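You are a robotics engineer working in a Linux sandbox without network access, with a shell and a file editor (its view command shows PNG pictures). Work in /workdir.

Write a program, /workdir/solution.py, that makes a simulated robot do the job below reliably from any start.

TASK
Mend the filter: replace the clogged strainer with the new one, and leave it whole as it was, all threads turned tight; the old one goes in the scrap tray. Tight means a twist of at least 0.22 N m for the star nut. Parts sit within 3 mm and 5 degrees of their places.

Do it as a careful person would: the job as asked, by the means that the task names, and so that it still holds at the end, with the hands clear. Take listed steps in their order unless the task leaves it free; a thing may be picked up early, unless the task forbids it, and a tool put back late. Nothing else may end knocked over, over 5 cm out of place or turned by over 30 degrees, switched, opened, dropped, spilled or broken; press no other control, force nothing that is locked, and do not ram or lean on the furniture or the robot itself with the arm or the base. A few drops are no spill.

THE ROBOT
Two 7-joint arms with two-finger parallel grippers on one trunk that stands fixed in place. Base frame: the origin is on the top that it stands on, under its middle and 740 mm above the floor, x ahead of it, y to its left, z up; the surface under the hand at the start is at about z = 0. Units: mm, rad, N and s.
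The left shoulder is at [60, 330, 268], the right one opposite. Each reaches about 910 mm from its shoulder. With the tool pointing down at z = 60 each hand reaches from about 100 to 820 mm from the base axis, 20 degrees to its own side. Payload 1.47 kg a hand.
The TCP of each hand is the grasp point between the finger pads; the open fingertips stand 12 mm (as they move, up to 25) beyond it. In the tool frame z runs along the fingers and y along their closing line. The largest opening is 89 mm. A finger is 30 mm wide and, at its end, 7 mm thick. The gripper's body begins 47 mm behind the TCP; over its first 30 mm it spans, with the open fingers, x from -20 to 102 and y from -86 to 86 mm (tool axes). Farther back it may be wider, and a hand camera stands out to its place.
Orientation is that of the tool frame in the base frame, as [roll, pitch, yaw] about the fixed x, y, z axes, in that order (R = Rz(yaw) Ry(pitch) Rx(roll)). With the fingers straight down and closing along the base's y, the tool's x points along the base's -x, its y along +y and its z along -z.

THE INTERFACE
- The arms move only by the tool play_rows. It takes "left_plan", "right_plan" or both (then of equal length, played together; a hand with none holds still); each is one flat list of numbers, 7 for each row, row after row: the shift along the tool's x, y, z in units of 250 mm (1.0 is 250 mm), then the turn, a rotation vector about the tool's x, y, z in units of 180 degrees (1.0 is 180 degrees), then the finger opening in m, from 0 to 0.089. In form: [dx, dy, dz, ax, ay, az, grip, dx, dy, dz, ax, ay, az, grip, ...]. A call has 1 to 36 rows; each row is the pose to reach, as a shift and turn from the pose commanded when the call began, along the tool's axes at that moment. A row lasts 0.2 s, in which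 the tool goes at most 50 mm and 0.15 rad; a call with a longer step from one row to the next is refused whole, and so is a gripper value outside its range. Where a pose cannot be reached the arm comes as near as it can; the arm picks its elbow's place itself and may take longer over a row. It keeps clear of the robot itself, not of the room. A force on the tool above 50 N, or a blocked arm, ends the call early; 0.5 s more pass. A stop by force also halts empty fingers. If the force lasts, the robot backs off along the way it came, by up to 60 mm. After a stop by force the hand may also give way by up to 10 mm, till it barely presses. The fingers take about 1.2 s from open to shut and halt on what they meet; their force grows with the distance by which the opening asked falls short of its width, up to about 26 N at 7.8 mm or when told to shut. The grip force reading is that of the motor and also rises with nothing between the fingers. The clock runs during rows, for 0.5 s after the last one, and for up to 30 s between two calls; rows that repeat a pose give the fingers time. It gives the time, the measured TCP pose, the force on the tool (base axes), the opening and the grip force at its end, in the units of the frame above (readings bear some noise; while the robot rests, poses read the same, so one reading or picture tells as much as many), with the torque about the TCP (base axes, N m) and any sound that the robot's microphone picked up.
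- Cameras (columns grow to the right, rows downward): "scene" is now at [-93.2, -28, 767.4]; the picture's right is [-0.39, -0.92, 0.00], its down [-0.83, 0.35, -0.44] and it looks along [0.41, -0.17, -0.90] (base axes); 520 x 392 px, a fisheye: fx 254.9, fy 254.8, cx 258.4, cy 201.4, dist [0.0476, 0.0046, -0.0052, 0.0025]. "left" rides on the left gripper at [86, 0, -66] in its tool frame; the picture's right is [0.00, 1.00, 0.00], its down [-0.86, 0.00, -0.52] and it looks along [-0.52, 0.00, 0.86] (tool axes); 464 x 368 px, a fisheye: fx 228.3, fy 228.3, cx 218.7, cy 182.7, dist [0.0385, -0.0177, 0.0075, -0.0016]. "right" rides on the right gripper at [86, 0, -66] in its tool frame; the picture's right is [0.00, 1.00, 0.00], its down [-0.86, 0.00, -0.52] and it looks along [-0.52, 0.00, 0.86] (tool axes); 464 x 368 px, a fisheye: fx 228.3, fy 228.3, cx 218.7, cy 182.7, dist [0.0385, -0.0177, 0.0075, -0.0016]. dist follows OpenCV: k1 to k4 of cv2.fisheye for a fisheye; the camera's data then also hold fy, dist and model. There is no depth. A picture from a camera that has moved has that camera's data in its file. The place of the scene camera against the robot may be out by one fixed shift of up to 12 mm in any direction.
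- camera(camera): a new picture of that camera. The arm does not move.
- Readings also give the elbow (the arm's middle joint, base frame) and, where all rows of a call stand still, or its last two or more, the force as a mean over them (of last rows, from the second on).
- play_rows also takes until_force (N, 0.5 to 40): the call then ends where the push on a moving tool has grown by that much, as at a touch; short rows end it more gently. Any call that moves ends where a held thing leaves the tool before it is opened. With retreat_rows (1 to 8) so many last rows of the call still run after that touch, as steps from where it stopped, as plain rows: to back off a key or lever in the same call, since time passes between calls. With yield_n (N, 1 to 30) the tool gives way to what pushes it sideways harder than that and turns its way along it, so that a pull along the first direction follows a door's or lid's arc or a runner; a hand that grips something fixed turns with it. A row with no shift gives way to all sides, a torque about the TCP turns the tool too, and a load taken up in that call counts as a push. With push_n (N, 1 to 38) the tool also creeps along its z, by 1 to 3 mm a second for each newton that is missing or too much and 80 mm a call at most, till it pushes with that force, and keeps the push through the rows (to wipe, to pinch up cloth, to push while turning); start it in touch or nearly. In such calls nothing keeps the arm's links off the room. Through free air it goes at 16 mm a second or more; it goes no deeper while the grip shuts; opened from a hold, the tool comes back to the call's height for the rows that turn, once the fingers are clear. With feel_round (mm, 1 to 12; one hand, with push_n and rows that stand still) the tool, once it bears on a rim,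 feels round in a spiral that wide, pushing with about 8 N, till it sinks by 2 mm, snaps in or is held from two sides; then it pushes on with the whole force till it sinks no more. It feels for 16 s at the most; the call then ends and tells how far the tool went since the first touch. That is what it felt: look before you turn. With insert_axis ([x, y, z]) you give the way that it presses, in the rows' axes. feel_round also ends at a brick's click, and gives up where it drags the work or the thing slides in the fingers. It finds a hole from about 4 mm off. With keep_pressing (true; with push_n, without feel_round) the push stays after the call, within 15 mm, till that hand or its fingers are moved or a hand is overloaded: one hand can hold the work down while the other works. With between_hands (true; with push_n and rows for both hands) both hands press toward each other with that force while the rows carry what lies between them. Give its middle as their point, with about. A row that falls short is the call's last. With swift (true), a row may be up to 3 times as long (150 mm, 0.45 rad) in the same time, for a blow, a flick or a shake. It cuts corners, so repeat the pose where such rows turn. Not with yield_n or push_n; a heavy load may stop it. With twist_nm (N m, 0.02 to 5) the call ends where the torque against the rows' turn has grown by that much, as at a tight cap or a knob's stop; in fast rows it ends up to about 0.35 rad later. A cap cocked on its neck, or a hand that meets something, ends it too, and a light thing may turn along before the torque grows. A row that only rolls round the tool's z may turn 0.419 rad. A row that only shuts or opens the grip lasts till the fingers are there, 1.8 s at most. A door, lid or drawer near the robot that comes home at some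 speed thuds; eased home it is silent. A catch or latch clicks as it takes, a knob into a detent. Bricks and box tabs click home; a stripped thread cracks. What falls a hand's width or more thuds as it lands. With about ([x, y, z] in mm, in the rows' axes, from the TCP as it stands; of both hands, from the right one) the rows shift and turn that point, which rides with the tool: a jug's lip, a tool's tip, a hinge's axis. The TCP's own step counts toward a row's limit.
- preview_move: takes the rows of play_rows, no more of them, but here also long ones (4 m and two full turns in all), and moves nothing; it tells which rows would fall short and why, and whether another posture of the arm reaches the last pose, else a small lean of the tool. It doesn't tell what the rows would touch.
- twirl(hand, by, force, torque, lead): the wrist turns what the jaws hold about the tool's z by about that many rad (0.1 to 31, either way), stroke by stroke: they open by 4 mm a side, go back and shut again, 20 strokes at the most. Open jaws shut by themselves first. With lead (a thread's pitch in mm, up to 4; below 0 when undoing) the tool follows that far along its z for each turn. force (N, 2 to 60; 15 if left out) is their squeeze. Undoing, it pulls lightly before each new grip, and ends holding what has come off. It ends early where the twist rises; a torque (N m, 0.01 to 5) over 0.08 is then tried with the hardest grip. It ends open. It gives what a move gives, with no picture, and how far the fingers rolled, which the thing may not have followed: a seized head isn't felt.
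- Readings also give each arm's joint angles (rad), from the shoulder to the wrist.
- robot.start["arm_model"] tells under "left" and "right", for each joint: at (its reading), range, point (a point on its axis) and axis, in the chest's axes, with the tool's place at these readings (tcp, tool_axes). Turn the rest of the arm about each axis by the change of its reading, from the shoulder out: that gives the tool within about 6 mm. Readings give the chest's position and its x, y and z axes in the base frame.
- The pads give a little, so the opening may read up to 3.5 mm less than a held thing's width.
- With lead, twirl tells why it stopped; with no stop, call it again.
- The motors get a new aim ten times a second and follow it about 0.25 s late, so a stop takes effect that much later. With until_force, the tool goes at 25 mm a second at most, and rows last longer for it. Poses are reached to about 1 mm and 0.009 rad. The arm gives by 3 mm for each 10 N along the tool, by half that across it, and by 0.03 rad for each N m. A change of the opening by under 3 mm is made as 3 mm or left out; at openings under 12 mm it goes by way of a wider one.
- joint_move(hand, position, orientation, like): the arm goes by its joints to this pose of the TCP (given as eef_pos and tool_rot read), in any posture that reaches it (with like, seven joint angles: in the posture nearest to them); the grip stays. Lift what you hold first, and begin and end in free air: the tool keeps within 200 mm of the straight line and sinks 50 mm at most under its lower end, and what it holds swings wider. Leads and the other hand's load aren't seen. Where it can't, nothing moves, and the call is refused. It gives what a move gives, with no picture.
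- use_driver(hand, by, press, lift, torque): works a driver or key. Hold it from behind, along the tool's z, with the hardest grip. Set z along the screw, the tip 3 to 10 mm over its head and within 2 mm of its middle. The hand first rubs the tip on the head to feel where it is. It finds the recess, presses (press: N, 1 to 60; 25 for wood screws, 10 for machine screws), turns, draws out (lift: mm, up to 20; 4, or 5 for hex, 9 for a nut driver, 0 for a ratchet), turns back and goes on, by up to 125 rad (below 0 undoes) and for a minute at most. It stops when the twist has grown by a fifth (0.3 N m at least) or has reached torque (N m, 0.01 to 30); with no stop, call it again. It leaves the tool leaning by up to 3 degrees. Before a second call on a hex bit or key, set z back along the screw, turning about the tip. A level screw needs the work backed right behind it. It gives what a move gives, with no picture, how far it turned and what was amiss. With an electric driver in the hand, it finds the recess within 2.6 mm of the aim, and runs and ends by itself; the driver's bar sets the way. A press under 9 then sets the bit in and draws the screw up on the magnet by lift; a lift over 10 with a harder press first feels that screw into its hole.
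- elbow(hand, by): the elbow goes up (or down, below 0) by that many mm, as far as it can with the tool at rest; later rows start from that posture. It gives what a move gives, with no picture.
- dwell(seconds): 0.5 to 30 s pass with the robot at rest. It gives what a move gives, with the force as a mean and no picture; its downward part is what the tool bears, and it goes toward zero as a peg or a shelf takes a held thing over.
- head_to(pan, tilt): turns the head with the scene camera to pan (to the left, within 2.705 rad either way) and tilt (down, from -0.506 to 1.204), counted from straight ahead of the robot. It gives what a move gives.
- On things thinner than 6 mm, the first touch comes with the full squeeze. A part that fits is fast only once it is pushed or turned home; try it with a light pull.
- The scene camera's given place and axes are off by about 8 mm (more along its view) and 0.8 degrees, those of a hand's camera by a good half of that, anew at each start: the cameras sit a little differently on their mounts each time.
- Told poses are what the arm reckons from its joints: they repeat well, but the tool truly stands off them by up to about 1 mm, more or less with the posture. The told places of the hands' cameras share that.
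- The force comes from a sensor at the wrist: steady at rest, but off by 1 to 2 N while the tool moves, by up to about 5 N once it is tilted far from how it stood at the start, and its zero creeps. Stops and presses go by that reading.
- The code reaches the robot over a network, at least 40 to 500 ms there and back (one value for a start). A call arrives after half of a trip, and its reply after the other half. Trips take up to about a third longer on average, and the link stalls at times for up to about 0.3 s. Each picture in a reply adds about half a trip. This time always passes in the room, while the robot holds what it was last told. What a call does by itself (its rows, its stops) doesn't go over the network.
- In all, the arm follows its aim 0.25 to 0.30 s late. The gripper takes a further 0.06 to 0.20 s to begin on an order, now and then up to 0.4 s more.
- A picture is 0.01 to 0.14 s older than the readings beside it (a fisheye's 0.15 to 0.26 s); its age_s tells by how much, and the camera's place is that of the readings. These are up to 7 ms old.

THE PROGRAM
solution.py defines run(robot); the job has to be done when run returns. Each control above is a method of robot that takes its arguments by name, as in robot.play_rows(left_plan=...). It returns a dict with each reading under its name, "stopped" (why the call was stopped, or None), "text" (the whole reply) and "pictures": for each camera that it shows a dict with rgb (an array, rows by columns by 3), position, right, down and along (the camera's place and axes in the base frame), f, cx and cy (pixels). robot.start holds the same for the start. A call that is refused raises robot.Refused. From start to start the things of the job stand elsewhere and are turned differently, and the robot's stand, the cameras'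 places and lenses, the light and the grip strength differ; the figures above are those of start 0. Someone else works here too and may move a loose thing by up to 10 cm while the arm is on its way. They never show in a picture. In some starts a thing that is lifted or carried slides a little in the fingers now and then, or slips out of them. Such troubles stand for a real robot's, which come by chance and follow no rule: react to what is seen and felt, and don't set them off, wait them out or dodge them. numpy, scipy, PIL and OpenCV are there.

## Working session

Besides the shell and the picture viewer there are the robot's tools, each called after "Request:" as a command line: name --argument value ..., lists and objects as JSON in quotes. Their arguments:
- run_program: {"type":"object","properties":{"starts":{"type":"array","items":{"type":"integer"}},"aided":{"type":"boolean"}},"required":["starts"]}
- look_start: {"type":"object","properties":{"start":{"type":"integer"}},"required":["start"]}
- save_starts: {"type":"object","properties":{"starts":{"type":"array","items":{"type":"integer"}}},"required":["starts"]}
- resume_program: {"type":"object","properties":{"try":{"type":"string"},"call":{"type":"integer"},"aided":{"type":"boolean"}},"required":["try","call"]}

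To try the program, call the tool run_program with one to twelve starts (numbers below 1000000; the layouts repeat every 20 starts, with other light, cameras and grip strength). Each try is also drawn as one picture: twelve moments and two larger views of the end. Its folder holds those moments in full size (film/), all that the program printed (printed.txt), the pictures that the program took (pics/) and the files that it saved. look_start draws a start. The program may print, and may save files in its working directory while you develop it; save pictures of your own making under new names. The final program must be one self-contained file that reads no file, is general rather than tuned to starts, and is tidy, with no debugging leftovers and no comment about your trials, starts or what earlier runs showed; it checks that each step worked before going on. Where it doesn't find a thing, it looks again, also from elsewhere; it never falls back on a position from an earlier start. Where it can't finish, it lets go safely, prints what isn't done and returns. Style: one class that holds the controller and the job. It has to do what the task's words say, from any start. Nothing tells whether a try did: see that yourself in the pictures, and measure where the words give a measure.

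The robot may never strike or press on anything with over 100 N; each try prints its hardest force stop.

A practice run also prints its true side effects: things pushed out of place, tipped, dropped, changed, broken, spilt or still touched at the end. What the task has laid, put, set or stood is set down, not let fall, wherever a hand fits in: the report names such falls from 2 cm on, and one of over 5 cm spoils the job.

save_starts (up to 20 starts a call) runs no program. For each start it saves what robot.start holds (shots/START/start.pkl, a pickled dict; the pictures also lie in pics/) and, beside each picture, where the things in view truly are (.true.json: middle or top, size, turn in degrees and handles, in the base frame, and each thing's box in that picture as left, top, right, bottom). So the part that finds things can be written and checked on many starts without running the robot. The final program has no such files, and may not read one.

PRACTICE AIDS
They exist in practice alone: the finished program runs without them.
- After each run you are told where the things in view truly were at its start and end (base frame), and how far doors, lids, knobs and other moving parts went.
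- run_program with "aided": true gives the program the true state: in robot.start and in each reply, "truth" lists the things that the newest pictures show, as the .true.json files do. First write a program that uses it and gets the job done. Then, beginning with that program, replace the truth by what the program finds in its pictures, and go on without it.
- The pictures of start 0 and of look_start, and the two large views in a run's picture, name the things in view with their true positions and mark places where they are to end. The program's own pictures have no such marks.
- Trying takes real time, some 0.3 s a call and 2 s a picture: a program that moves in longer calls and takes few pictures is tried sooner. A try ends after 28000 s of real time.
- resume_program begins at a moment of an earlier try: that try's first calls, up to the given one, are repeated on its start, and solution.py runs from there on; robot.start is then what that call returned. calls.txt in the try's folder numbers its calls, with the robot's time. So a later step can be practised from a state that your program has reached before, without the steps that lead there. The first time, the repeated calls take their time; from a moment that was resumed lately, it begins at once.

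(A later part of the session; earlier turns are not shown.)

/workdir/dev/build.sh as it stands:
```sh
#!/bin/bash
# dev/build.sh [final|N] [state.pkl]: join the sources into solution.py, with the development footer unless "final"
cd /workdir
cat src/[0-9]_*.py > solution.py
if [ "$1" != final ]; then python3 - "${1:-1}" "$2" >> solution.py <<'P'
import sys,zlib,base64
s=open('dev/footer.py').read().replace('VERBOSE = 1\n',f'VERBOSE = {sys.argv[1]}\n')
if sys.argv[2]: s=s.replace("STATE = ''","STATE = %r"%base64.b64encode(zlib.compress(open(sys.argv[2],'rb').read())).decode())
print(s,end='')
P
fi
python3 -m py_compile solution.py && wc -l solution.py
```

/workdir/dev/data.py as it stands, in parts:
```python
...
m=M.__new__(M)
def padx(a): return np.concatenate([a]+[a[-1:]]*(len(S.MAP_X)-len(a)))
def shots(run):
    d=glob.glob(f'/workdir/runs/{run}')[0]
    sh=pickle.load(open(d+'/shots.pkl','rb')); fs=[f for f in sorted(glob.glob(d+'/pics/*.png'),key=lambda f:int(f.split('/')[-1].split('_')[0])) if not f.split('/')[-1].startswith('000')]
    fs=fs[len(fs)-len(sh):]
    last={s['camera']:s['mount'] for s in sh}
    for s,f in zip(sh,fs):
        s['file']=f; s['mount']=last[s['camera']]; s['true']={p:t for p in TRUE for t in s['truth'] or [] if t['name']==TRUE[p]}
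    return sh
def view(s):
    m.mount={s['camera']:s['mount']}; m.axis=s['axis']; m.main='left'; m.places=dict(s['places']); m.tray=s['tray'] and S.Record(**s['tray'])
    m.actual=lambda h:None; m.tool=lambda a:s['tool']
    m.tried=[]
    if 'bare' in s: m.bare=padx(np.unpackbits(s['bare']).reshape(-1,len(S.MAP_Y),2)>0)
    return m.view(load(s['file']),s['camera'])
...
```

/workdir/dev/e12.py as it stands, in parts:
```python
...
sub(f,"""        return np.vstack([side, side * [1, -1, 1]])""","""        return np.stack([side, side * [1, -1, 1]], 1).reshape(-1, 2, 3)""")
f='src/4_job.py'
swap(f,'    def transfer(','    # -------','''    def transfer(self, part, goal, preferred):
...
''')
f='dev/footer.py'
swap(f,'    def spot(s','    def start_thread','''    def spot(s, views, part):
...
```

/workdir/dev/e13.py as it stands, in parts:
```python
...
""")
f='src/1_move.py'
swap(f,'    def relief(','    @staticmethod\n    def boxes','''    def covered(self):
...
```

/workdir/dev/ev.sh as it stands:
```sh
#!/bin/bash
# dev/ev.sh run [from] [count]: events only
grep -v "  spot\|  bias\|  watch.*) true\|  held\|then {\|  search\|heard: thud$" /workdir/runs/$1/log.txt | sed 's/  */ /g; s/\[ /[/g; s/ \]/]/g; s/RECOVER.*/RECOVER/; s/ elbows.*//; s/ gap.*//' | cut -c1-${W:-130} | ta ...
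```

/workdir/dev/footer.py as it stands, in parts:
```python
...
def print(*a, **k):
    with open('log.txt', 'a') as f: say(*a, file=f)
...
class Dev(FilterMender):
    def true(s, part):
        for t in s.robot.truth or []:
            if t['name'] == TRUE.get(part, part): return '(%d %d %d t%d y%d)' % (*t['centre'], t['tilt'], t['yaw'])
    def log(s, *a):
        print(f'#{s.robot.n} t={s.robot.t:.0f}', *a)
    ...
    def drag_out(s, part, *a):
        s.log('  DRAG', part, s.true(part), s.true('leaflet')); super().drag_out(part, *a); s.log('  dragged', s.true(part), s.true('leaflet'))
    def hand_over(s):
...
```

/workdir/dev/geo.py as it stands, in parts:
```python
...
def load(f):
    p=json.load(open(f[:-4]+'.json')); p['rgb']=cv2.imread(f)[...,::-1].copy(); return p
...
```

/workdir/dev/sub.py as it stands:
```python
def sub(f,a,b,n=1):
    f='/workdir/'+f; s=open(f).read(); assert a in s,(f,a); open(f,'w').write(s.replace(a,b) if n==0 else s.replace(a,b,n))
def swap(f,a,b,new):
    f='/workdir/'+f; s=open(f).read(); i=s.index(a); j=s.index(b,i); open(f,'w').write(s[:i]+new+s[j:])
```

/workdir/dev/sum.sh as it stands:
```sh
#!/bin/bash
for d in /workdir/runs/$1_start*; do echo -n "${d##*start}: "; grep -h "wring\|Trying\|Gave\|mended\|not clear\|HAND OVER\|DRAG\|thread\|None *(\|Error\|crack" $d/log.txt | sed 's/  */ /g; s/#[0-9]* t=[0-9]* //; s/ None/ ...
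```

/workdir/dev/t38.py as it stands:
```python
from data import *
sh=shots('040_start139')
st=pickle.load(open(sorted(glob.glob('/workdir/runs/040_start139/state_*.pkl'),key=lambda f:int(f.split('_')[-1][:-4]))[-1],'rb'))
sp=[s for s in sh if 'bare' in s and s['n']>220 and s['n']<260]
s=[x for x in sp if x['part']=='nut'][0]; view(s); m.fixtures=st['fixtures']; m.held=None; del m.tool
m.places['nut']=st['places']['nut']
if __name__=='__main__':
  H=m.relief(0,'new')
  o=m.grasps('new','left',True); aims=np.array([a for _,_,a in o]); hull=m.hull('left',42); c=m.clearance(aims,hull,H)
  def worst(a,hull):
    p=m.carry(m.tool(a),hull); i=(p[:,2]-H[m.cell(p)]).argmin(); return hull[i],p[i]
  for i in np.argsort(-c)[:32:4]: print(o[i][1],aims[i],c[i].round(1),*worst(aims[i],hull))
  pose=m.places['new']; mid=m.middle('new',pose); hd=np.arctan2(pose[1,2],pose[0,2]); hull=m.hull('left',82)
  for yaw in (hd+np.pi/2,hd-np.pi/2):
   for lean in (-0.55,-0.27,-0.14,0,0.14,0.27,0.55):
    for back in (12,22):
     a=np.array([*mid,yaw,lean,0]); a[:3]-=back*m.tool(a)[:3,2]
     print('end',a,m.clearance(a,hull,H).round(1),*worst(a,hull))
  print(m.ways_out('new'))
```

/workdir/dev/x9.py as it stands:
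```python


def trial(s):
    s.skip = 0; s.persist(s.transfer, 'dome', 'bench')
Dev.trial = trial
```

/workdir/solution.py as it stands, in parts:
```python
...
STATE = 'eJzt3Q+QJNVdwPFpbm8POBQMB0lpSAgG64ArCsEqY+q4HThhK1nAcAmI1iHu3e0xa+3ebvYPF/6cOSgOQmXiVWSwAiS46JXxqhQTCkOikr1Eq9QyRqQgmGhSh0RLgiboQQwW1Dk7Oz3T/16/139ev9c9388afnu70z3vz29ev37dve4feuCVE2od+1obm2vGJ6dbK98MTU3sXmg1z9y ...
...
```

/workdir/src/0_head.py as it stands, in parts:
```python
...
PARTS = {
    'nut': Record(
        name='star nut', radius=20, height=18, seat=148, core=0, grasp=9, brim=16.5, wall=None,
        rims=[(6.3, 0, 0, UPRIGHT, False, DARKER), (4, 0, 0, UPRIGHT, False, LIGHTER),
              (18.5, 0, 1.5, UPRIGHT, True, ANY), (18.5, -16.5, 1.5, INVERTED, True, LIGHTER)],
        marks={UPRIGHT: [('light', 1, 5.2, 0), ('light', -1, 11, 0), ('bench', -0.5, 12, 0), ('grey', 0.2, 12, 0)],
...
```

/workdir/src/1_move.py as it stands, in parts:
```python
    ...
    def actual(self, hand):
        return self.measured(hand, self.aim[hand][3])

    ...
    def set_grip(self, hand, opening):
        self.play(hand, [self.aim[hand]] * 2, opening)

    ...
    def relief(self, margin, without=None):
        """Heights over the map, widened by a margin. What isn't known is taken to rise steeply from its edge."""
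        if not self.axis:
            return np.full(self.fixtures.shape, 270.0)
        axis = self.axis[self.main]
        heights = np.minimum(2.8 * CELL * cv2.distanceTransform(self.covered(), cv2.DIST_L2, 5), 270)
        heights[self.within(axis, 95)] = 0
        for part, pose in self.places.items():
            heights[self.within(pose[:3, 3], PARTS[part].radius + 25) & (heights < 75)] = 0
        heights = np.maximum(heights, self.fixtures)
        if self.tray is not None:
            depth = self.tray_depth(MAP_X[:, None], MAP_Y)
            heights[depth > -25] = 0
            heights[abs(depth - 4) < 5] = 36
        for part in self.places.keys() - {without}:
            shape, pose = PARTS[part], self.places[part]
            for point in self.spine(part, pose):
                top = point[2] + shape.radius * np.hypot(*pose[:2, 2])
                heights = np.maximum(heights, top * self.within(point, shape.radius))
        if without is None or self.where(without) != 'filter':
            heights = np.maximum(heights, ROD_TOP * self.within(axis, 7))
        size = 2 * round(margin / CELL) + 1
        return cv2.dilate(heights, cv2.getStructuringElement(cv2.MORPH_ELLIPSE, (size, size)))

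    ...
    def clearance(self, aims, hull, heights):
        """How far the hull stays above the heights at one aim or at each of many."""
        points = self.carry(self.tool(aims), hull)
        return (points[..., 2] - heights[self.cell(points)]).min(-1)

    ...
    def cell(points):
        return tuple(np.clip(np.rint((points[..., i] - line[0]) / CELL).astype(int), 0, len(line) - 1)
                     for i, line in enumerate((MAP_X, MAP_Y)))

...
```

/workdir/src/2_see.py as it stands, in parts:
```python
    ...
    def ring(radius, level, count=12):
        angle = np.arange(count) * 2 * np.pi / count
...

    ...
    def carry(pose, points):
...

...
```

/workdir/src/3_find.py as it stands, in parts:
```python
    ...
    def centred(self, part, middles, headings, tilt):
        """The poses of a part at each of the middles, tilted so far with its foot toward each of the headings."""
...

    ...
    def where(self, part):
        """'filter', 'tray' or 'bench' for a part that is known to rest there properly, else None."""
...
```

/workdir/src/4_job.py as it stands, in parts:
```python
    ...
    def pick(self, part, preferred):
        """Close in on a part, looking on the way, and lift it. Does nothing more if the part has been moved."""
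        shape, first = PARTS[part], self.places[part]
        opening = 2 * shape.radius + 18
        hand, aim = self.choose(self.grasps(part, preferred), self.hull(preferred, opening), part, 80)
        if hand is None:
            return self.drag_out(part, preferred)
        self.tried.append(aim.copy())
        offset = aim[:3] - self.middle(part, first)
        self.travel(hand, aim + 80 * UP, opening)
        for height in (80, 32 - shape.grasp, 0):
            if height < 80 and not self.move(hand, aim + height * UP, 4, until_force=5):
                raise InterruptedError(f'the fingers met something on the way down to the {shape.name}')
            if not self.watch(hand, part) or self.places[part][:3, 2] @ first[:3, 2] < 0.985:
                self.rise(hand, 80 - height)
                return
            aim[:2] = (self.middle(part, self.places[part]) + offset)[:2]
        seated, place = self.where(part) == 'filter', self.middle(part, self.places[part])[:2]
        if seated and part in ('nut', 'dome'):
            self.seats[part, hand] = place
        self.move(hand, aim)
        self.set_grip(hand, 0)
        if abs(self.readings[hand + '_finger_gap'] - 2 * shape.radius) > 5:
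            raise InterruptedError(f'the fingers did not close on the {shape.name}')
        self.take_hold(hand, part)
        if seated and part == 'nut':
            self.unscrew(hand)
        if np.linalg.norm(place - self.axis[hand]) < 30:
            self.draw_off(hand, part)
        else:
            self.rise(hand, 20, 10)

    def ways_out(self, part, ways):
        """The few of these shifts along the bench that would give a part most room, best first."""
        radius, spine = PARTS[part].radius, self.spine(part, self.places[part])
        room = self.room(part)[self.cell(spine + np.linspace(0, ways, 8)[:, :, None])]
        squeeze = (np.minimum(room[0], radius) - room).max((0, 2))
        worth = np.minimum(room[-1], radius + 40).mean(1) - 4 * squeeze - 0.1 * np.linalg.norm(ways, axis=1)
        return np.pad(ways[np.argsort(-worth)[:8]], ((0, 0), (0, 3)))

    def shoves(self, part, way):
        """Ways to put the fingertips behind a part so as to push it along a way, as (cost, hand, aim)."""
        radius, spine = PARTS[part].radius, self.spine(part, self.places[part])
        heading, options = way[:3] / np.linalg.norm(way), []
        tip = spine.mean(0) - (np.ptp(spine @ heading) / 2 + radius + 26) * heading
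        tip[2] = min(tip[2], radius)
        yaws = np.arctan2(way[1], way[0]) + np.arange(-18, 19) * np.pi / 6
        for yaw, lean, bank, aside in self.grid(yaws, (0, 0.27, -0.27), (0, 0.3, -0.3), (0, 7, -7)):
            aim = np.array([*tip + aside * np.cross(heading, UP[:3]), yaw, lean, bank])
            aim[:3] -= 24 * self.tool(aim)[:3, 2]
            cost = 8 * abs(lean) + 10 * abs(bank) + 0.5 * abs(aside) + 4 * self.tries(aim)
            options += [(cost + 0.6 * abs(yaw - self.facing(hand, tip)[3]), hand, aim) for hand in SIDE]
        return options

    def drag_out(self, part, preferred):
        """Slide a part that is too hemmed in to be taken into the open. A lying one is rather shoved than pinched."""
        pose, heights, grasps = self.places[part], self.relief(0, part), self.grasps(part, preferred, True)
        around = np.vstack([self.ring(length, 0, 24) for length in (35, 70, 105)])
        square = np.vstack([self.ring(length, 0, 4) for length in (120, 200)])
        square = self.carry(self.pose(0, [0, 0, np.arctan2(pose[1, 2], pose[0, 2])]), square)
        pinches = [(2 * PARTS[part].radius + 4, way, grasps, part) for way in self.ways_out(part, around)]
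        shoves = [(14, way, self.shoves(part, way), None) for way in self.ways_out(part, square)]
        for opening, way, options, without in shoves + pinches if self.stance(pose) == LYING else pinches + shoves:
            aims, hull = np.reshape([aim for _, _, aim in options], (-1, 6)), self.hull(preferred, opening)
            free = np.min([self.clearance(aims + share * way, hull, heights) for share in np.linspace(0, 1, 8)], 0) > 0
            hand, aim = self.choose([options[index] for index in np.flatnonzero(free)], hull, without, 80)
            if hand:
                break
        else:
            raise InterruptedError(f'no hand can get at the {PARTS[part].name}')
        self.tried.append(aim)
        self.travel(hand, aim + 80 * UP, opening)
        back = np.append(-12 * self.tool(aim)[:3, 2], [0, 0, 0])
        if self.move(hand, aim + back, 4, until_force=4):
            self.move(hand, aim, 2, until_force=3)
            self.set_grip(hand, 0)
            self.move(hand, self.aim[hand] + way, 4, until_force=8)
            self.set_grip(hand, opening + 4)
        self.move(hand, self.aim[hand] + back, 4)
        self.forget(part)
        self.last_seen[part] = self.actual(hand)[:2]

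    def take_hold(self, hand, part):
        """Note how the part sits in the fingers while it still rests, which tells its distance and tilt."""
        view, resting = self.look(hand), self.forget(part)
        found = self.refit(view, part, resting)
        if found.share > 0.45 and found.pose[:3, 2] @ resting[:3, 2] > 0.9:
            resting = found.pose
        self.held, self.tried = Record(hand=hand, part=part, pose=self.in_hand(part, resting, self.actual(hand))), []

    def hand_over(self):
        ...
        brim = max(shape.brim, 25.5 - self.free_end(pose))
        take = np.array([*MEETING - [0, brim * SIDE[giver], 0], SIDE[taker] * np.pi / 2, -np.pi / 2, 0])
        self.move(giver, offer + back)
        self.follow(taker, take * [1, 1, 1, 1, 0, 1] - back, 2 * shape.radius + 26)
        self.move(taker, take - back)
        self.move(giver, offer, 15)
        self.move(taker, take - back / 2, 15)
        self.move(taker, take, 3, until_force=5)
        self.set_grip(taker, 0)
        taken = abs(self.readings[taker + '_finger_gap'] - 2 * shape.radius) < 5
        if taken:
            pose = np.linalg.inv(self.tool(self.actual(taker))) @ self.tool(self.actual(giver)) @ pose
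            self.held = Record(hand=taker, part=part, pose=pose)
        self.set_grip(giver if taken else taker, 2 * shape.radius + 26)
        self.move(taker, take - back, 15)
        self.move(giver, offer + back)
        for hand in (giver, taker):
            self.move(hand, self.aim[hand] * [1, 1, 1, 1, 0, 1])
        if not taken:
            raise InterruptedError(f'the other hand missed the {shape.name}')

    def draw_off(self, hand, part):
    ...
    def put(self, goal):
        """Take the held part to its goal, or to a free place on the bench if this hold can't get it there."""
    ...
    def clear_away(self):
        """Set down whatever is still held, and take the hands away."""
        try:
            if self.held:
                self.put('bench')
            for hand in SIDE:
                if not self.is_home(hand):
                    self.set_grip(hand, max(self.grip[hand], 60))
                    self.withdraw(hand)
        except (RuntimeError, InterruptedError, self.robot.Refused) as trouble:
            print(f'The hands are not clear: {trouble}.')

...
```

```bash
cd /workdir && cp -r src old/src_044 && cat > dev/e1.py <<'E'
from sub import *
J='src/4_job.py'
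sub('src/1_move.py',"heights[abs(depth - 4) < 5] = 36","heights[abs(depth - 2) < 7] = 36")
sub(J,"""        hand, aim = self.choose(self.grasps(part, preferred), self.hull(preferred, opening), part, 80)
        if hand is None:
            return self.drag_out(part, preferred)
""","""        hull = self.hull(preferred, opening)
        hand, aim = self.choose(self.grasps(part, preferred), hull, part, 80)
        cramped = hand is None or len(self.tried) % 2 and self.clearance(aim, hull, self.relief(5, part)) < 0.5
        if cramped and self.where(part) != 'filter' and self.drag_out(part, preferred):
            return
        if hand is None:
            raise InterruptedError(f'no hand can get at the {shape.name}')
""")
sub(J,"""        self.set_grip(hand, 0)
        if abs(self.readings[hand + '_finger_gap'] - 2 * shape.radius) > 5:
""","""        if not self.close_on(hand, part):
""")
sub(J,"""        self.set_grip(taker, 0)
        taken = abs(self.readings[taker + '_finger_gap'] - 2 * shape.radius) < 5
""","""        taken = self.close_on(taker, part)
""")
sub(J,"""            raise InterruptedError(f'the other hand missed the {shape.name}')
""","""            self.put('bench')
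""")
sub(J,"""    def take_hold(self, hand, part):""",'''    def close_on(self, hand, part):
        """Shut the fingers. True if they then span the part and nothing else."""
        self.set_grip(hand, 0)
        return -5 < self.readings[hand + '_finger_gap'] - 2 * PARTS[part].radius < 1.5

    def take_hold(self, hand, part):''')
swap(J,"    def ways_out(","    def shoves(",'''    def ways_out(self, part, ways):
        """The few of these shifts along the bench that would give a part most room, as (cost, way)."""
        radius, spine = PARTS[part].radius, self.spine(part, self.places[part])
        room = self.room(part)[self.cell(spine + np.linspace(0, ways, 8)[:, :, None])]
        squeeze = (np.minimum(room[0], radius) - room).max((0, 2))
        costs = 4 * squeeze + 0.1 * np.linalg.norm(ways, axis=1) - np.minimum(room[-1], radius + 40).mean(1)
        return [(costs[index], np.append(ways[index], [0, 0, 0])) for index in np.argsort(costs)[:8]]

''')
swap(J,"    def drag_out(","        self.tried.append(aim)\n",'''    def drag_out(self, part, preferred):
        """Slide a part that is hemmed in into the open, pinched or shoved. False if no hand can get at it."""
        pose, heights, grasps = self.places[part], self.relief(0, part), self.grasps(part, preferred, True)
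        around = np.vstack([self.ring(length, 0, 24) for length in (35, 70, 105)])
        square = np.vstack([self.ring(length, 0, 4) for length in (120, 200)])
        square = self.carry(self.pose(0, [0, 0, np.arctan2(pose[1, 2], pose[0, 2])]), square)
        plans = [(cost, way, 2 * PARTS[part].radius + 4, grasps, part) for cost, way in self.ways_out(part, around)]
        plans += [(cost, way, 14, self.shoves(part, way), None) for cost, way in self.ways_out(part, square)]
        for _, way, opening, options, without in sorted(plans, key=lambda plan: plan[0]):
            aims, hull = np.reshape([aim for _, _, aim in options], (-1, 6)), self.hull(preferred, opening)
            free = np.min([self.clearance(aims + share * way, hull, heights) for share in np.linspace(0, 1, 8)], 0) > 0
            hand, aim = self.choose([options[index] for index in np.flatnonzero(free)], hull, without, 80)
            if hand:
                break
        else:
            return False
''')
sub(J,"""        self.last_seen[part] = self.actual(hand)[:2]

    def close_on""","""        self.last_seen[part] = self.actual(hand)[:2]
        return True

    def close_on""")
sub('dev/footer.py',"super().drag_out(part, *a); s.log('  dragged', s.true(part), s.true('leaflet'))","r = super().drag_out(part, *a); s.log('  dragged', r, s.true(part), s.true('leaflet')); return r")
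E
cd dev && python3 e1.py && cat > t44.py <<'E'
from data import *
import time
def plan(part,pref):
    m.reaches=lambda *a:True
    def travel(h,a,o): raise KeyError((h,a,o))
    m.travel=travel; m.tried=[]
    wo=M.ways_out
    def ways(p,w):
        r=wo(m,p,w); print([(round(c),w[:2].round().tolist()) for c,w in r]); return r
    m.ways_out=ways
    def choose(options,hull,without,lift):
        r=M.choose(m,options,hull,without,lift); print('  ',len(options),without,r); return r
    m.choose=choose
    print('grasp',m.choose(m.grasps(part,pref),m.hull(pref,2*PARTS[part].radius+18),part,80))
    t=time.time()
    try: print(m.drag_out(part,pref))
    except KeyError as e: print(e,time.time()-t)
st=pickle.load(open('/workdir/my/s107.pkl','rb'))
sh=shots('044_start107')
s=[x for x in sh if x['n']==8][0]; view(s); m.fixtures=padx(st['fixtures']); m.held=None; del m.tool
for xy,hd in (((360.8,10.5),1.75),((385,-158),1.73)):
    m.places['dome']=m.centred('dome',[[*xy,28]],[hd],np.pi/2)[0]; plan('dome','left')
import t38
plan('new','left')
E
python3 t44.py
```

```text
   480 dome (None, None)
grasp (None, None)
[(-60, [-70.0, 0.0]), (-56, [-68.0, 18.0]), (-56, [-68.0, -18.0]), (-53, [-61.0, 35.0]), (-51, [-101.0, 27.0]), (-50, [-105.0, 0.0]), (-49, [-61.0, -35.0]), (-47, [-34.0, -9.0])]
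[(-38, [-118.0, -21.0]), (-12, [36.0, -197.0]), (-2, [21.0, -118.0]), (39, [-36.0, 197.0]), (40, [-21.0, 118.0]), (50, [-197.0, -36.0]), (100, [118.0, 21.0]), (108, [197.0, 36.0])]
   88 dome ('left', array([340.8 ,   6.88,  57.71,   1.75,   0.  ,  -0.6 ]))
('left', array([340.8 ,   6.88, 137.71,   1.75,   0.  ,  -0.6 ]), 60) 2.644576072692871
   480 dome ('left', array([ 386.98, -191.91,   41.8 ,    1.73,   -0.27,   -0.3 ]))
grasp ('left', array([ 386.98, -191.91,   41.8 ,    1.73,   -0.27,   -0.3 ]))
[(-92, [35.0, 0.0]), (-92, [34.0, 9.0]), (-92, [34.0, -9.0]), (-92, [30.0, -18.0]), (-91, [30.0, 17.0]), (-89, [70.0, 0.0]), (-89, [49.0, -49.0]), (-89, [35.0, -61.0])]
[(-83, [118.0, 19.0]), (-79, [19.0, -118.0]), (-70, [32.0, -197.0]), (-69, [197.0, 32.0]), (43, [-19.0, 118.0]), (75, [-32.0, 197.0]), (95, [-118.0, -19.0]), (128, [-197.0, -32.0])]
   216 dome ('left', array([ 385.  , -158.  ,   64.  ,    1.73,    0.  ,    0.  ]))
('left', array([ 385.  , -158.  ,  144.  ,    1.73,    0.  ,    0.  ]), 60) 3.1784255504608154
   480 new (None, None)
grasp (None, None)
[(-31, [-18.0, -30.0]), (-29, [-52.0, 91.0]), (-29, [-9.0, -34.0]), (-29, [-0.0, -105.0]), (-29, [-18.0, -68.0]), (-26, [-0.0, -70.0]), (-24, [-25.0, -25.0]), (-24, [-35.0, 61.0])]
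[(-4, [-50.0, 194.0]), (26, [30.0, -116.0]), (28, [-30.0, 116.0]), (61, [50.0, -194.0]), (61, [-194.0, -50.0]), (84, [116.0, 30.0]), (84, [-116.0, -30.0]), (92, [194.0, 50.0])]
   0 new (None, None)
   0 new (None, None)
   0 new (None, None)
   0 new (None, None)
   0 new (None, None)
   0 new (None, None)
   0 new (None, None)
   0 new (None, None)
   8 None ('right', array([399.31,  -3.05,  41.92,  -1.32,   0.  ,   0.3 ]))
('right', array([399.31,  -3.05, 121.92,  -1.32,   0.  ,   0.3 ]), 14) 6.0113537311553955
```

```bash
cd /workdir && sed -n '168,202p' runs/044_start107/calls.txt | cut -c1-110; dev/build.sh 1 my/s107.pkl; cat dev/x9.py >> solution.py; python3 -m py_compile solution.py
```

```text
168 280.6 s camera
169 283.8 s preview_move
170 285.8 s play_rows
171 287.0 s dwell
172 287.1 s camera
173 287.5 s preview_move
174 289.8 s play_rows
175 290.9 s dwell
176 291.1 s camera
177 294.9 s preview_move
178 297.1 s play_rows
179 298.2 s dwell
180 298.4 s camera
181 312.8 s play_rows
182 313.0 s preview_move
183 316.6 s play_rows
184 320.8 s play_rows
185 322.7 s play_rows
186 324.2 s play_rows
187 332.1 s play_rows
188 335.7 s play_rows
189 337.2 s play_rows
190 338.4 s play_rows
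191 346.0 s play_rows
192 346.2 s preview_move
193 347.7 s play_rows
194 348.8 s dwell
195 349.0 s camera
196 352.7 s preview_move
197 354.8 s play_rows
198 356.0 s dwell
199 356.1 s camera
200 364.1 s play_rows
201 364.3 s preview_move
202 372.4 s play_rows
1481 solution.py
```

Request:
resume_program --try "044_start107" --call 199

```text
start 107: the program ran to its end; ended at 571 s after 113 calls; force stops 0; side effects: none; picture: runs/045_start107/film.png
truly, at the start (base frame, mm): strainer middle [254.0, 355.0, 36.0], turned 79.0 degrees; filter dome middle [240.0, 200.0, 85.0], turned -90.0 degrees; star nut middle [240.0, 200.0, 139.0], turned -90.0 degrees; clogged strainer middle [240.0, 200.0, 76.0], turned -90.0 degrees; scrap top [270.0, -160.0, 4.0], turned -90.0 degrees; leaflet middle [448.0, 192.0, 133.0], turned -81.0 degrees; parts tub middle [550.0, 650.0, 35.0], turned -3.0 degrees
truly, at the end (base frame, mm): strainer middle [254.0, 355.0, 36.0], turned 79.0 degrees; filter dome middle [437.0, -129.0, 45.0], turned -135.0 degrees; star nut middle [180.0, 30.0, 9.0], turned 173.0 degrees; clogged strainer middle [240.0, 200.0, 76.0], turned -96.0 degrees; scrap top [270.0, -168.0, 4.0], turned -91.0 degrees; scrap tray middle [270.0, -168.0, 18.0], turned -91.0 degrees; leaflet middle [448.0, 192.0, 133.0], turned -81.0 degrees
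```

Request:
resume_program --try "033_start107" --call 172

```text
start 107: the program ran to its end; ended at 432 s after 76 calls; force stops 0; side effects: none; picture: runs/046_start107/film.png
truly, at the start (base frame, mm): strainer middle [254.0, 355.0, 36.0], turned 79.0 degrees; filter dome middle [240.0, 200.0, 85.0], turned -90.0 degrees; star nut middle [240.0, 200.0, 139.0], turned -90.0 degrees; clogged strainer middle [240.0, 200.0, 76.0], turned -90.0 degrees; scrap top [270.0, -160.0, 4.0], turned -90.0 degrees; leaflet middle [448.0, 192.0, 133.0], turned -81.0 degrees; parts tub middle [550.0, 650.0, 35.0], turned -3.0 degrees
truly, at the end (base frame, mm): strainer middle [254.0, 355.0, 36.0], turned 79.0 degrees; filter dome middle [440.0, -129.0, 45.0], turned -131.0 degrees; star nut middle [180.0, 30.0, 9.0], turned 173.0 degrees; clogged strainer middle [240.0, 200.0, 76.0], turned -96.0 degrees; scrap top [270.0, -167.0, 4.0], turned -91.0 degrees; scrap tray middle [270.0, -167.0, 18.0], turned -91.0 degrees; leaflet middle [449.0, 192.0, 133.0], turned -80.0 degrees
```

```bash
cd /workdir && dev/ev.sh 045_start107 1 30; echo; dev/ev.sh 046_start107 1 30; dev/build.sh 1 my/s139.pkl
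```

```text
#0 t=0 STEP transfer dome bench
#8 t=366 FOUND dome [385.1 -158.2 27.4] 89.4 0.7 0.75 true None
#10 t=372 choose left [387.27 -192.13 41.8 1.73 -0.27 -0.3]
Trying again: the fingers met something on the way down to the dome.
#18 t=386 RECOVER
#30 t=409 FOUND new [253.4 353.8 35.9] 0.0 0.75 1.0 true None
#39 t=422 FOUND dome [385.4 -158.6 27.2] 89.3 0.74 0.67 true None
#47 t=435 FOUND nut [179.2 29. 9.] 0.0 0.94 0.38 true None
#48 t=435 choose right [387.45 -192.51 41.8 -1.41 0.27 0.3]
#48 t=435 DRAG dome None None
#50 t=445 choose left [385.36 -158.44 63.24 1.73 0. 0.]
#58 t=467 dragged True None None
#68 t=488 FOUND dome [454. -157.7 27.5] 89.5 0.74 0.78 true None
#70 t=493 choose left [453.52 -154.72 39.51 4.88 0. 0.]
#84 t=516 hold dome [-48.42 -0.64 12.03] [-57.3 0.07] mid [453.35 -157.99 27.57] true None
#85 t=518 HAND OVER
 #91 LOW ELBOW right [85.0, -624.9, 296.0] [349.0, -84.7, 343.7]
#100 t=550 handed dome [1.15 -0.49 -5.1] [0.09 0.15] mid [349.43 -82.77 304.4] true None
#102 t=556 choose right [441.15 -129.39 90.89 0. -0. 0.]
#113 t=571 END {'nut': None, 'dome': None, 'new': None, 'old': None}

#0 t=0 STEP transfer dome bench
#13 t=305 FOUND dome [360.3 10.4 27.9] 89.8 0.64 0.63 true None
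#13 t=305 choose None None
#13 t=305 DRAG dome None None
#15 t=314 choose left [340.15 7.6 57.57 1.71 0. -0.6]
#23 t=333 dragged True None None
#32 t=351 FOUND dome [299.6 27.3 27.4] 89.3 0.68 0.69 true None
#33 t=351 choose left [299.1 30.22 39.38 4.86 0. 0.]
#47 t=377 hold dome [-47.48 -0.37 11.75] [-57.29 0.37] mid [299.22 27.02 28.28] true None
#48 t=379 HAND OVER
#63 t=409 handed dome [0.3 -0.41 -6.44] [-0.17 0.23] mid [350.23 -83.28 306.25] true None
#65 t=415 choose right [440.32 -129.41 89.56 0. 0. 0.]
#76 t=431 END {'nut': None, 'dome': None, 'new': None, 'old': None}
1481 solution.py
```

```bash
cd /workdir && dev/build.sh 1 && cp -r src old/src_047 && grep -c "^STATE = ''" solution.py && tail -3 solution.py
```

```text
1481 solution.py
1
        print(traceback.format_exc()); say(traceback.format_exc()[-200:])
    job.log('END', {p: job.true(p) for p in PARTS})
    pickle.dump(job.shots, open('shots.pkl', 'wb'))
```

Request:
run_program --starts '[141,142,145,146,147,148,149,150,151,152,153,154]'

```text
start 141: the program ran to its end; ended at 544 s after 311 calls; force stops 0; side effects: none; picture: runs/047_start141/film.png
truly, at the start (base frame, mm): strainer middle [233.0, 225.0, 36.0], turned 27.0 degrees; filter dome middle [290.0, 100.0, 85.0], turned -90.0 degrees; star nut middle [290.0, 100.0, 139.0], turned -90.0 degrees; clogged strainer middle [290.0, 100.0, 76.0], turned -90.0 degrees; scrap top [320.0, -260.0, 4.0], turned -90.0 degrees; scrap tray middle [320.0, -260.0, 18.0], turned -90.0 degrees; leaflet middle [485.0, 185.0, 133.0], turned -94.0 degrees
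truly, at the end (base frame, mm): strainer middle [290.0, 100.0, 76.0], turned 26.0 degrees; filter dome middle [290.0, 100.0, 85.0], turned -90.0 degrees; star nut middle [290.0, 100.0, 139.0], turned -116.0 degrees; clogged strainer middle [316.0, -257.0, 40.0], turned -97.0 degrees; scrap top [320.0, -260.0, 4.0], turned -90.0 degrees; scrap tray middle [320.0, -260.0, 18.0], turned -90.0 degrees; leaflet middle [485.0, 185.0, 133.0], turned -94.0 degrees; parts tub middle [600.0, 550.0, 35.0], turned -3.0 degrees

start 142: the program ran to its end; ended at 681 s after 321 calls; force stops 0; side effects: none; picture: runs/047_start142/film.png
truly, at the start (base frame, mm): strainer middle [292.0, 219.0, 36.0], turned -58.0 degrees; filter dome middle [290.0, 100.0, 85.0], turned -90.0 degrees; star nut middle [290.0, 100.0, 139.0], turned -90.0 degrees; clogged strainer middle [290.0, 100.0, 76.0], turned -90.0 degrees; scrap top [320.0, -260.0, 4.0], turned -90.0 degrees; scrap tray middle [320.0, -260.0, 18.0], turned -90.0 degrees; leaflet middle [548.0, 149.0, 133.0], turned -96.0 degrees
truly, at the end (base frame, mm): strainer middle [289.0, 100.0, 76.0], turned -58.0 degrees; filter dome middle [290.0, 100.0, 85.0], turned -90.0 degrees; star nut middle [290.0, 100.0, 139.0], turned -119.0 degrees; clogged strainer middle [320.0, -250.0, 40.0], turned -103.0 degrees; scrap top [320.0, -260.0, 4.0], turned -90.0 degrees; scrap tray middle [320.0, -260.0, 18.0], turned -90.0 degrees

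start 145: the program ran to its end; ended at 537 s after 324 calls; force stops 0; side effects: none; picture: runs/047_start145/film.png
truly, at the start (base frame, mm): strainer middle [185.0, 99.0, 36.0], turned -51.0 degrees; filter dome middle [240.0, 200.0, 85.0], turned -90.0 degrees; star nut middle [240.0, 200.0, 139.0], turned -90.0 degrees; clogged strainer middle [240.0, 200.0, 76.0], turned -90.0 degrees; scrap top [270.0, -160.0, 4.0], turned -90.0 degrees; leaflet middle [425.0, 229.0, 133.0], turned -84.0 degrees; scrap tray middle [270.0, -160.0, 18.0], turned -90.0 degrees
truly, at the end (base frame, mm): strainer middle [240.0, 200.0, 76.0], turned -20.0 degrees; filter dome middle [240.0, 199.0, 85.0], turned -90.0 degrees; star nut middle [240.0, 200.0, 139.0], turned -130.0 degrees; clogged strainer middle [271.0, -160.0, 40.0], turned -90.0 degrees; scrap top [270.0, -160.0, 4.0], turned -90.0 degrees; leaflet middle [425.0, 229.0, 133.0], turned -84.0 degrees; scrap tray middle [270.0, -160.0, 18.0], turned -90.0 degrees

start 146: the program ran to its end; ended at 688 s after 322 calls; force stops 0; side effects: none; picture: runs/047_start146/film.png
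truly, at the start (base frame, mm): strainer middle [370.0, 62.0, 36.0], turned -60.0 degrees; filter dome middle [290.0, 100.0, 85.0], turned -90.0 degrees; star nut middle [290.0, 100.0, 139.0], turned -90.0 degrees; clogged strainer middle [290.0, 100.0, 76.0], turned -90.0 degrees; scrap top [320.0, -260.0, 4.0], turned -90.0 degrees; leaflet middle [551.0, 172.0, 133.0], turned -85.0 degrees; scrap tray middle [320.0, -260.0, 18.0], turned -90.0 degrees
truly, at the end (base frame, mm): strainer middle [290.0, 100.0, 76.0], turned -180.0 degrees; filter dome middle [290.0, 100.0, 85.0], turned -90.0 degrees; star nut middle [290.0, 100.0, 139.0], turned -175.0 degrees; clogged strainer middle [325.0, -265.0, 40.0], turned -99.0 degrees; scrap top [320.0, -260.0, 4.0], turned -90.0 degrees; scrap tray middle [320.0, -260.0, 18.0], turned -90.0 degrees; parts tub middle [600.0, 550.0, 35.0], turned -3.0 degrees

start 147: the program ran to its end; ended at 583 s after 317 calls; force stops 0; side effects: none; picture: runs/047_start147/film.png
truly, at the start (base frame, mm): strainer middle [254.0, 355.0, 36.0], turned 79.0 degrees; filter dome middle [240.0, 200.0, 85.0], turned -90.0 degrees; star nut middle [240.0, 200.0, 139.0], turned -90.0 degrees; clogged strainer middle [240.0, 200.0, 76.0], turned -90.0 degrees; scrap top [270.0, -160.0, 4.0], turned -90.0 degrees; leaflet middle [448.0, 191.0, 133.0], turned -81.0 degrees; parts tub middle [550.0, 650.0, 35.0], turned -3.0 degrees; scrap tray middle [270.0, -160.0, 18.0], turned -90.0 degrees
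truly, at the end (base frame, mm): strainer middle [240.0, 200.0, 76.0], turned 46.0 degrees; filter dome middle [240.0, 199.0, 85.0], turned -88.0 degrees; star nut middle [240.0, 200.0, 139.0], turned -146.0 degrees; clogged strainer middle [274.0, -149.0, 40.0], turned -91.0 degrees; scrap top [270.0, -160.0, 4.0], turned -90.0 degrees; leaflet middle [448.0, 191.0, 133.0], turned -81.0 degrees; scrap tray middle [270.0, -160.0, 18.0], turned -90.0 degrees

start 148: the program ran to its end; ended at 629 s after 345 calls; force stops 0; side effects: none; picture: runs/047_start148/film.png
truly, at the start (base frame, mm): strainer middle [247.0, 309.0, 36.0], turned 20.0 degrees; filter dome middle [290.0, 50.0, 85.0], turned -90.0 degrees; star nut middle [290.0, 50.0, 139.0], turned -90.0 degrees; clogged strainer middle [290.0, 50.0, 76.0], turned -90.0 degrees; scrap top [320.0, -310.0, 4.0], turned -90.0 degrees; leaflet middle [546.0, -2.0, 133.0], turned -80.0 degrees; scrap tray middle [320.0, -310.0, 18.0], turned -90.0 degrees
truly, at the end (base frame, mm): strainer middle [290.0, 50.0, 76.0], turned 4.0 degrees; filter dome middle [289.0, 49.0, 85.0], turned -100.0 degrees; star nut middle [290.0, 50.0, 139.0], turned 113.0 degrees; clogged strainer middle [319.0, -302.0, 40.0], turned -107.0 degrees; scrap top [320.0, -310.0, 4.0], turned -90.0 degrees; scrap tray middle [320.0, -310.0, 18.0], turned -90.0 degrees; parts tub middle [600.0, 500.0, 35.0], turned -3.0 degrees

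start 149: the program ran to its end; ended at 716 s after 364 calls; force stops 0; side effects: none; picture: runs/047_start149/film.png
truly, at the start (base frame, mm): strainer middle [319.0, 186.0, 36.0], turned -100.0 degrees; filter dome middle [290.0, 50.0, 85.0], turned -90.0 degrees; star nut middle [290.0, 50.0, 139.0], turned -90.0 degrees; clogged strainer middle [290.0, 50.0, 76.0], turned -90.0 degrees; scrap top [320.0, -310.0, 4.0], turned -90.0 degrees; leaflet middle [542.0, -53.0, 133.0], turned -98.0 degrees; scrap tray middle [320.0, -310.0, 18.0], turned -90.0 degrees
truly, at the end (base frame, mm): strainer middle [290.0, 50.0, 76.0], turned -101.0 degrees; filter dome middle [291.0, 50.0, 85.0], turned 35.0 degrees; star nut middle [290.0, 50.0, 139.0], turned -115.0 degrees; clogged strainer middle [319.0, -309.0, 40.0], turned -108.0 degrees; scrap top [320.0, -310.0, 4.0], turned -90.0 degrees; scrap tray middle [320.0, -310.0, 18.0], turned -90.0 degrees; parts tub middle [600.0, 500.0, 35.0], turned -3.0 degrees

start 150: the program ran to its end; ended at 512 s after 313 calls; force stops 0; side effects: none; picture: runs/047_start150/film.png
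truly, at the start (base frame, mm): strainer middle [155.0, 60.0, 36.0], turned -73.0 degrees; filter dome middle [240.0, 50.0, 85.0], turned -90.0 degrees; star nut middle [240.0, 50.0, 139.0], turned -90.0 degrees; clogged strainer middle [240.0, 50.0, 76.0], turned -90.0 degrees; scrap top [270.0, -310.0, 4.0], turned -90.0 degrees; leaflet middle [483.0, 124.0, 133.0], turned -109.0 degrees; scrap tray middle [270.0, -310.0, 18.0], turned -90.0 degrees
truly, at the end (base frame, mm): strainer middle [240.0, 49.0, 76.0], turned -74.0 degrees; filter dome middle [240.0, 50.0, 85.0], turned -92.0 degrees; star nut middle [240.0, 50.0, 139.0], turned -143.0 degrees; clogged strainer middle [268.0, -308.0, 40.0], turned -102.0 degrees; scrap top [270.0, -310.0, 4.0], turned -90.0 degrees; scrap tray middle [270.0, -310.0, 18.0], turned -90.0 degrees; parts tub middle [550.0, 500.0, 35.0], turned -3.0 degrees

start 151: the program ran to its end; ended at 586 s after 316 calls; force stops 0; side effects: none; picture: runs/047_start151/film.png
truly, at the start (base frame, mm): strainer middle [146.0, 191.0, 36.0], turned -104.0 degrees; filter dome middle [290.0, 50.0, 85.0], turned -90.0 degrees; star nut middle [290.0, 50.0, 139.0], turned -90.0 degrees; clogged strainer middle [290.0, 50.0, 76.0], turned -90.0 degrees; scrap top [320.0, -310.0, 4.0], turned -90.0 degrees; leaflet middle [533.0, 103.0, 133.0], turned -107.0 degrees; scrap tray middle [320.0, -310.0, 18.0], turned -90.0 degrees
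truly, at the end (base frame, mm): strainer middle [290.0, 50.0, 76.0], turned -104.0 degrees; filter dome middle [291.0, 50.0, 85.0], turned -90.0 degrees; star nut middle [290.0, 50.0, 139.0], turned -130.0 degrees; clogged strainer middle [321.0, -307.0, 40.0], turned -108.0 degrees; scrap top [320.0, -310.0, 4.0], turned -90.0 degrees; scrap tray middle [320.0, -310.0, 18.0], turned -90.0 degrees; parts tub middle [600.0, 500.0, 35.0], turned -3.0 degrees

start 152: the program ran to its end; ended at 637 s after 326 calls; force stops 0; side effects: none; picture: runs/047_start152/film.png
truly, at the start (base frame, mm): strainer middle [339.0, 140.0, 36.0], turned -100.0 degrees; filter dome middle [290.0, 50.0, 85.0], turned -90.0 degrees; star nut middle [290.0, 50.0, 139.0], turned -90.0 degrees; clogged strainer middle [290.0, 50.0, 76.0], turned -90.0 degrees; scrap top [320.0, -310.0, 4.0], turned -90.0 degrees; scrap tray middle [320.0, -310.0, 18.0], turned -90.0 degrees; leaflet middle [582.0, 134.0, 133.0], turned -84.0 degrees
truly, at the end (base frame, mm): strainer middle [290.0, 50.0, 76.0], turned -101.0 degrees; filter dome middle [290.0, 50.0, 85.0], turned -90.0 degrees; star nut middle [290.0, 50.0, 139.0], turned -114.0 degrees; clogged strainer middle [322.0, -309.0, 40.0], turned -108.0 degrees; scrap top [320.0, -310.0, 4.0], turned -90.0 degrees; scrap tray middle [320.0, -310.0, 18.0], turned -90.0 degrees; parts tub middle [600.0, 500.0, 35.0], turned -3.0 degrees

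start 153: the program ran to its end; ended at 602 s after 350 calls; force stops 0; side effects: none; picture: runs/047_start153/film.png
truly, at the start (base frame, mm): strainer middle [348.0, 255.0, 36.0], turned 99.0 degrees; filter dome middle [290.0, 150.0, 85.0], turned -90.0 degrees; star nut middle [290.0, 150.0, 139.0], turned -90.0 degrees; clogged strainer middle [290.0, 150.0, 76.0], turned -90.0 degrees; scrap top [320.0, -210.0, 4.0], turned -90.0 degrees; leaflet middle [540.0, 20.0, 133.0], turned -88.0 degrees; scrap tray middle [320.0, -210.0, 18.0], turned -90.0 degrees
truly, at the end (base frame, mm): strainer middle [290.0, 149.0, 76.0], turned 91.0 degrees; filter dome middle [290.0, 149.0, 85.0], turned -90.0 degrees; star nut middle [290.0, 150.0, 139.0], turned -122.0 degrees; clogged strainer middle [324.0, -194.0, 40.0], turned -90.0 degrees; scrap top [320.0, -210.0, 4.0], turned -90.0 degrees; scrap tray middle [320.0, -210.0, 18.0], turned -90.0 degrees

start 154: the program ran to its end; ended at 645 s after 315 calls; force stops 0; side effects: none; picture: runs/047_start154/film.png
truly, at the start (base frame, mm): strainer middle [218.0, 168.0, 36.0], turned 44.0 degrees; filter dome middle [290.0, 0.0, 85.0], turned -90.0 degrees; star nut middle [290.0, 0.0, 139.0], turned -90.0 degrees; clogged strainer middle [290.0, 0.0, 76.0], turned -90.0 degrees; scrap top [320.0, -360.0, 4.0], turned -90.0 degrees; leaflet middle [564.0, 90.0, 133.0], turned -85.0 degrees; scrap tray middle [320.0, -360.0, 18.0], turned -90.0 degrees
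truly, at the end (base frame, mm): strainer middle [290.0, 0.0, 76.0], turned 45.0 degrees; filter dome middle [290.0, 0.0, 85.0], turned -90.0 degrees; star nut middle [290.0, 0.0, 139.0], turned -128.0 degrees; clogged strainer middle [317.0, -357.0, 40.0], turned -119.0 degrees; scrap top [320.0, -360.0, 4.0], turned -90.0 degrees; scrap tray middle [320.0, -360.0, 18.0], turned -90.0 degrees; parts tub middle [600.0, 450.0, 35.0], turned -3.0 degrees
```

```bash
cd /workdir; dev/sum.sh 047; grep -h "held \|hold " runs/047_start*/log.txt | sed 's/  */ /g' | awk '{print $NF, $(NF-1)}' | head -0; cat runs/047_start149/printed.txt | head; W=170 dev/ev.sh 047_start149 4 70
```

```text
141: thread False True|wring 0.445 4 24.9|The filter is mended.|
142: thread False False|thread True True|wring 0.437 5 28.0|The filter is mended.|
145: thread False True|wring 0.417 10 23.8|The filter is mended.|
146: thread False False|thread True True|wring 0.398 4 28.0|The filter is mended.|
147: thread False True|wring 0.422 4 23.8|The filter is mended.|
148: watch dome l (0.07, -0.02)|thread False False|thread True True|wring 0.418 7 27.6|The filter is mended.|
149: dome slipped.|HAND OVER|thread False True|wring 0.393 4 29.0|The filter is mended.|
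150: thread False True|wring 0.417 4 25.8|The filter is mended.|
151: thread False True|wring 0.383 10 23.9|The filter is mended.|
152: watch new l (0.03, 0.0)|thread False True|wring 0.432 4 28.0|The filter is mended.|
153: star nut slipped.|thread False False|thread True True|wring 0.435 7 27.8|The filter is mended.|
154: thread False True|wring 0.452 10 26.1|The filter is mended.|
#68 t=84 survey tray [321. -309.] new [319. 187.] None None
#68 t=84 STEP transfer nut bench
#78 t=103 FOUND new [319.7 187.2 36.] 0.0 0.68 1.0 true None
#79 t=103 choose left [290.12 50.86 157. 0. 0. -0.]
#92 t=126 hold nut [-0.07 0.56 9.4] [0. -0.38] mid [290.57 50.6 139.] true None
#113 t=218 unscrewed None
#115 t=220 choose left [159.42 9.75 33.4 -1.05 -0. 0.]
#127 t=243 STEP transfer dome bench
#128 t=243 choose left [290.12 50.86 122. 0. 0. -0.]
#141 t=265 hold dome [-0.58 0.66 -7.53] [-0.08 -0.08] mid [290.71 51.2 84.93] true None
#143 t=272 choose left [419.57 249.19 88.47 0.18 0. 0.]
#154 t=290 STEP scrap
#156 t=293 choose right [290.12 50.86 112. 0. 0. -0.]
#169 t=314 hold old [0.76 0.76 0.3] [0.22 0.07] mid [290.53 52.54 75.71] true None
#171 t=321 choose right [321.5 -309.92 82.3 -0.32 -0. 0.]
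#185 t=342 STEP transfer new filter
#186 t=342 choose left [319.73 187.22 72. 0. 0. 0.]
#199 t=362 hold new [0.18 0.72 0.05] [-0.02 -0.08] mid [320.3 187.75 35.75] true None
#201 t=365 choose left [290.3 50.09 221.05 0. 0. 0.]
#214 t=389 STEP transfer dome filter
#215 t=389 choose left [420.34 250.75 82.01 0.18 0. 0.]
#229 t=413 hold dome [-0.08 0.43 -7.04] [0.08 0.11] mid [420.29 251.09 45.14] true None
#231 t=415 choose left [290.15 50.15 231.96 0. -0. 0.]
Trying again: the dome slipped out of the fingers.
#232 t=419 RECOVER
#243 t=437 FOUND dome [386.3 49.2 27.2] 89.2 0.71 0.98 true None
#251 t=452 FOUND nut [160.3 10. 9.] 0.0 0.83 0.63 true None
#253 t=459 choose right [386.04 53.8 39.1 -0.64 0. -0.3]
#266 t=481 hold dome [-49.43 0.84 12.86] [-57.29 -0.07] mid [386.51 50.21 26.89] true None
#267 t=484 HAND OVER
 #274 LOW ELBOW left [90.1, 626.0, 286.0] [349.7, 84.4, 345.2]
#283 t=523 handed dome [0.5 0.38 -5.01] [0.15 0.41] mid [349.87 83.24 304.51] true None
#285 t=530 choose left [290.73 50.44 233.99 0. -0. 0.]
#299 t=556 STEP transfer nut filter
#300 t=556 choose left [160.27 10. 27. -1.05 0. 0.]
#314 t=579 hold nut [0.36 0.71 9.14] [0.24 -0.02] mid [159.61 9.29 9.16] true None
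#316 t=581 choose left [290.95 50.99 176.14 1.57 -0. 0.]
#327 t=601 thread False True None
#331 t=605 STEP tighten
 #353 t=695.3 stopped: stopped in row 5 (left hand): the torque grew by the amount asked; the commanded pose is now the measured one | 
#358 t=704 wring 0.393 4 None None 29.0
The filter is mended.
#364 t=715 END {'nut': None, 'dome': None, 'new': None, 'old': None}
```

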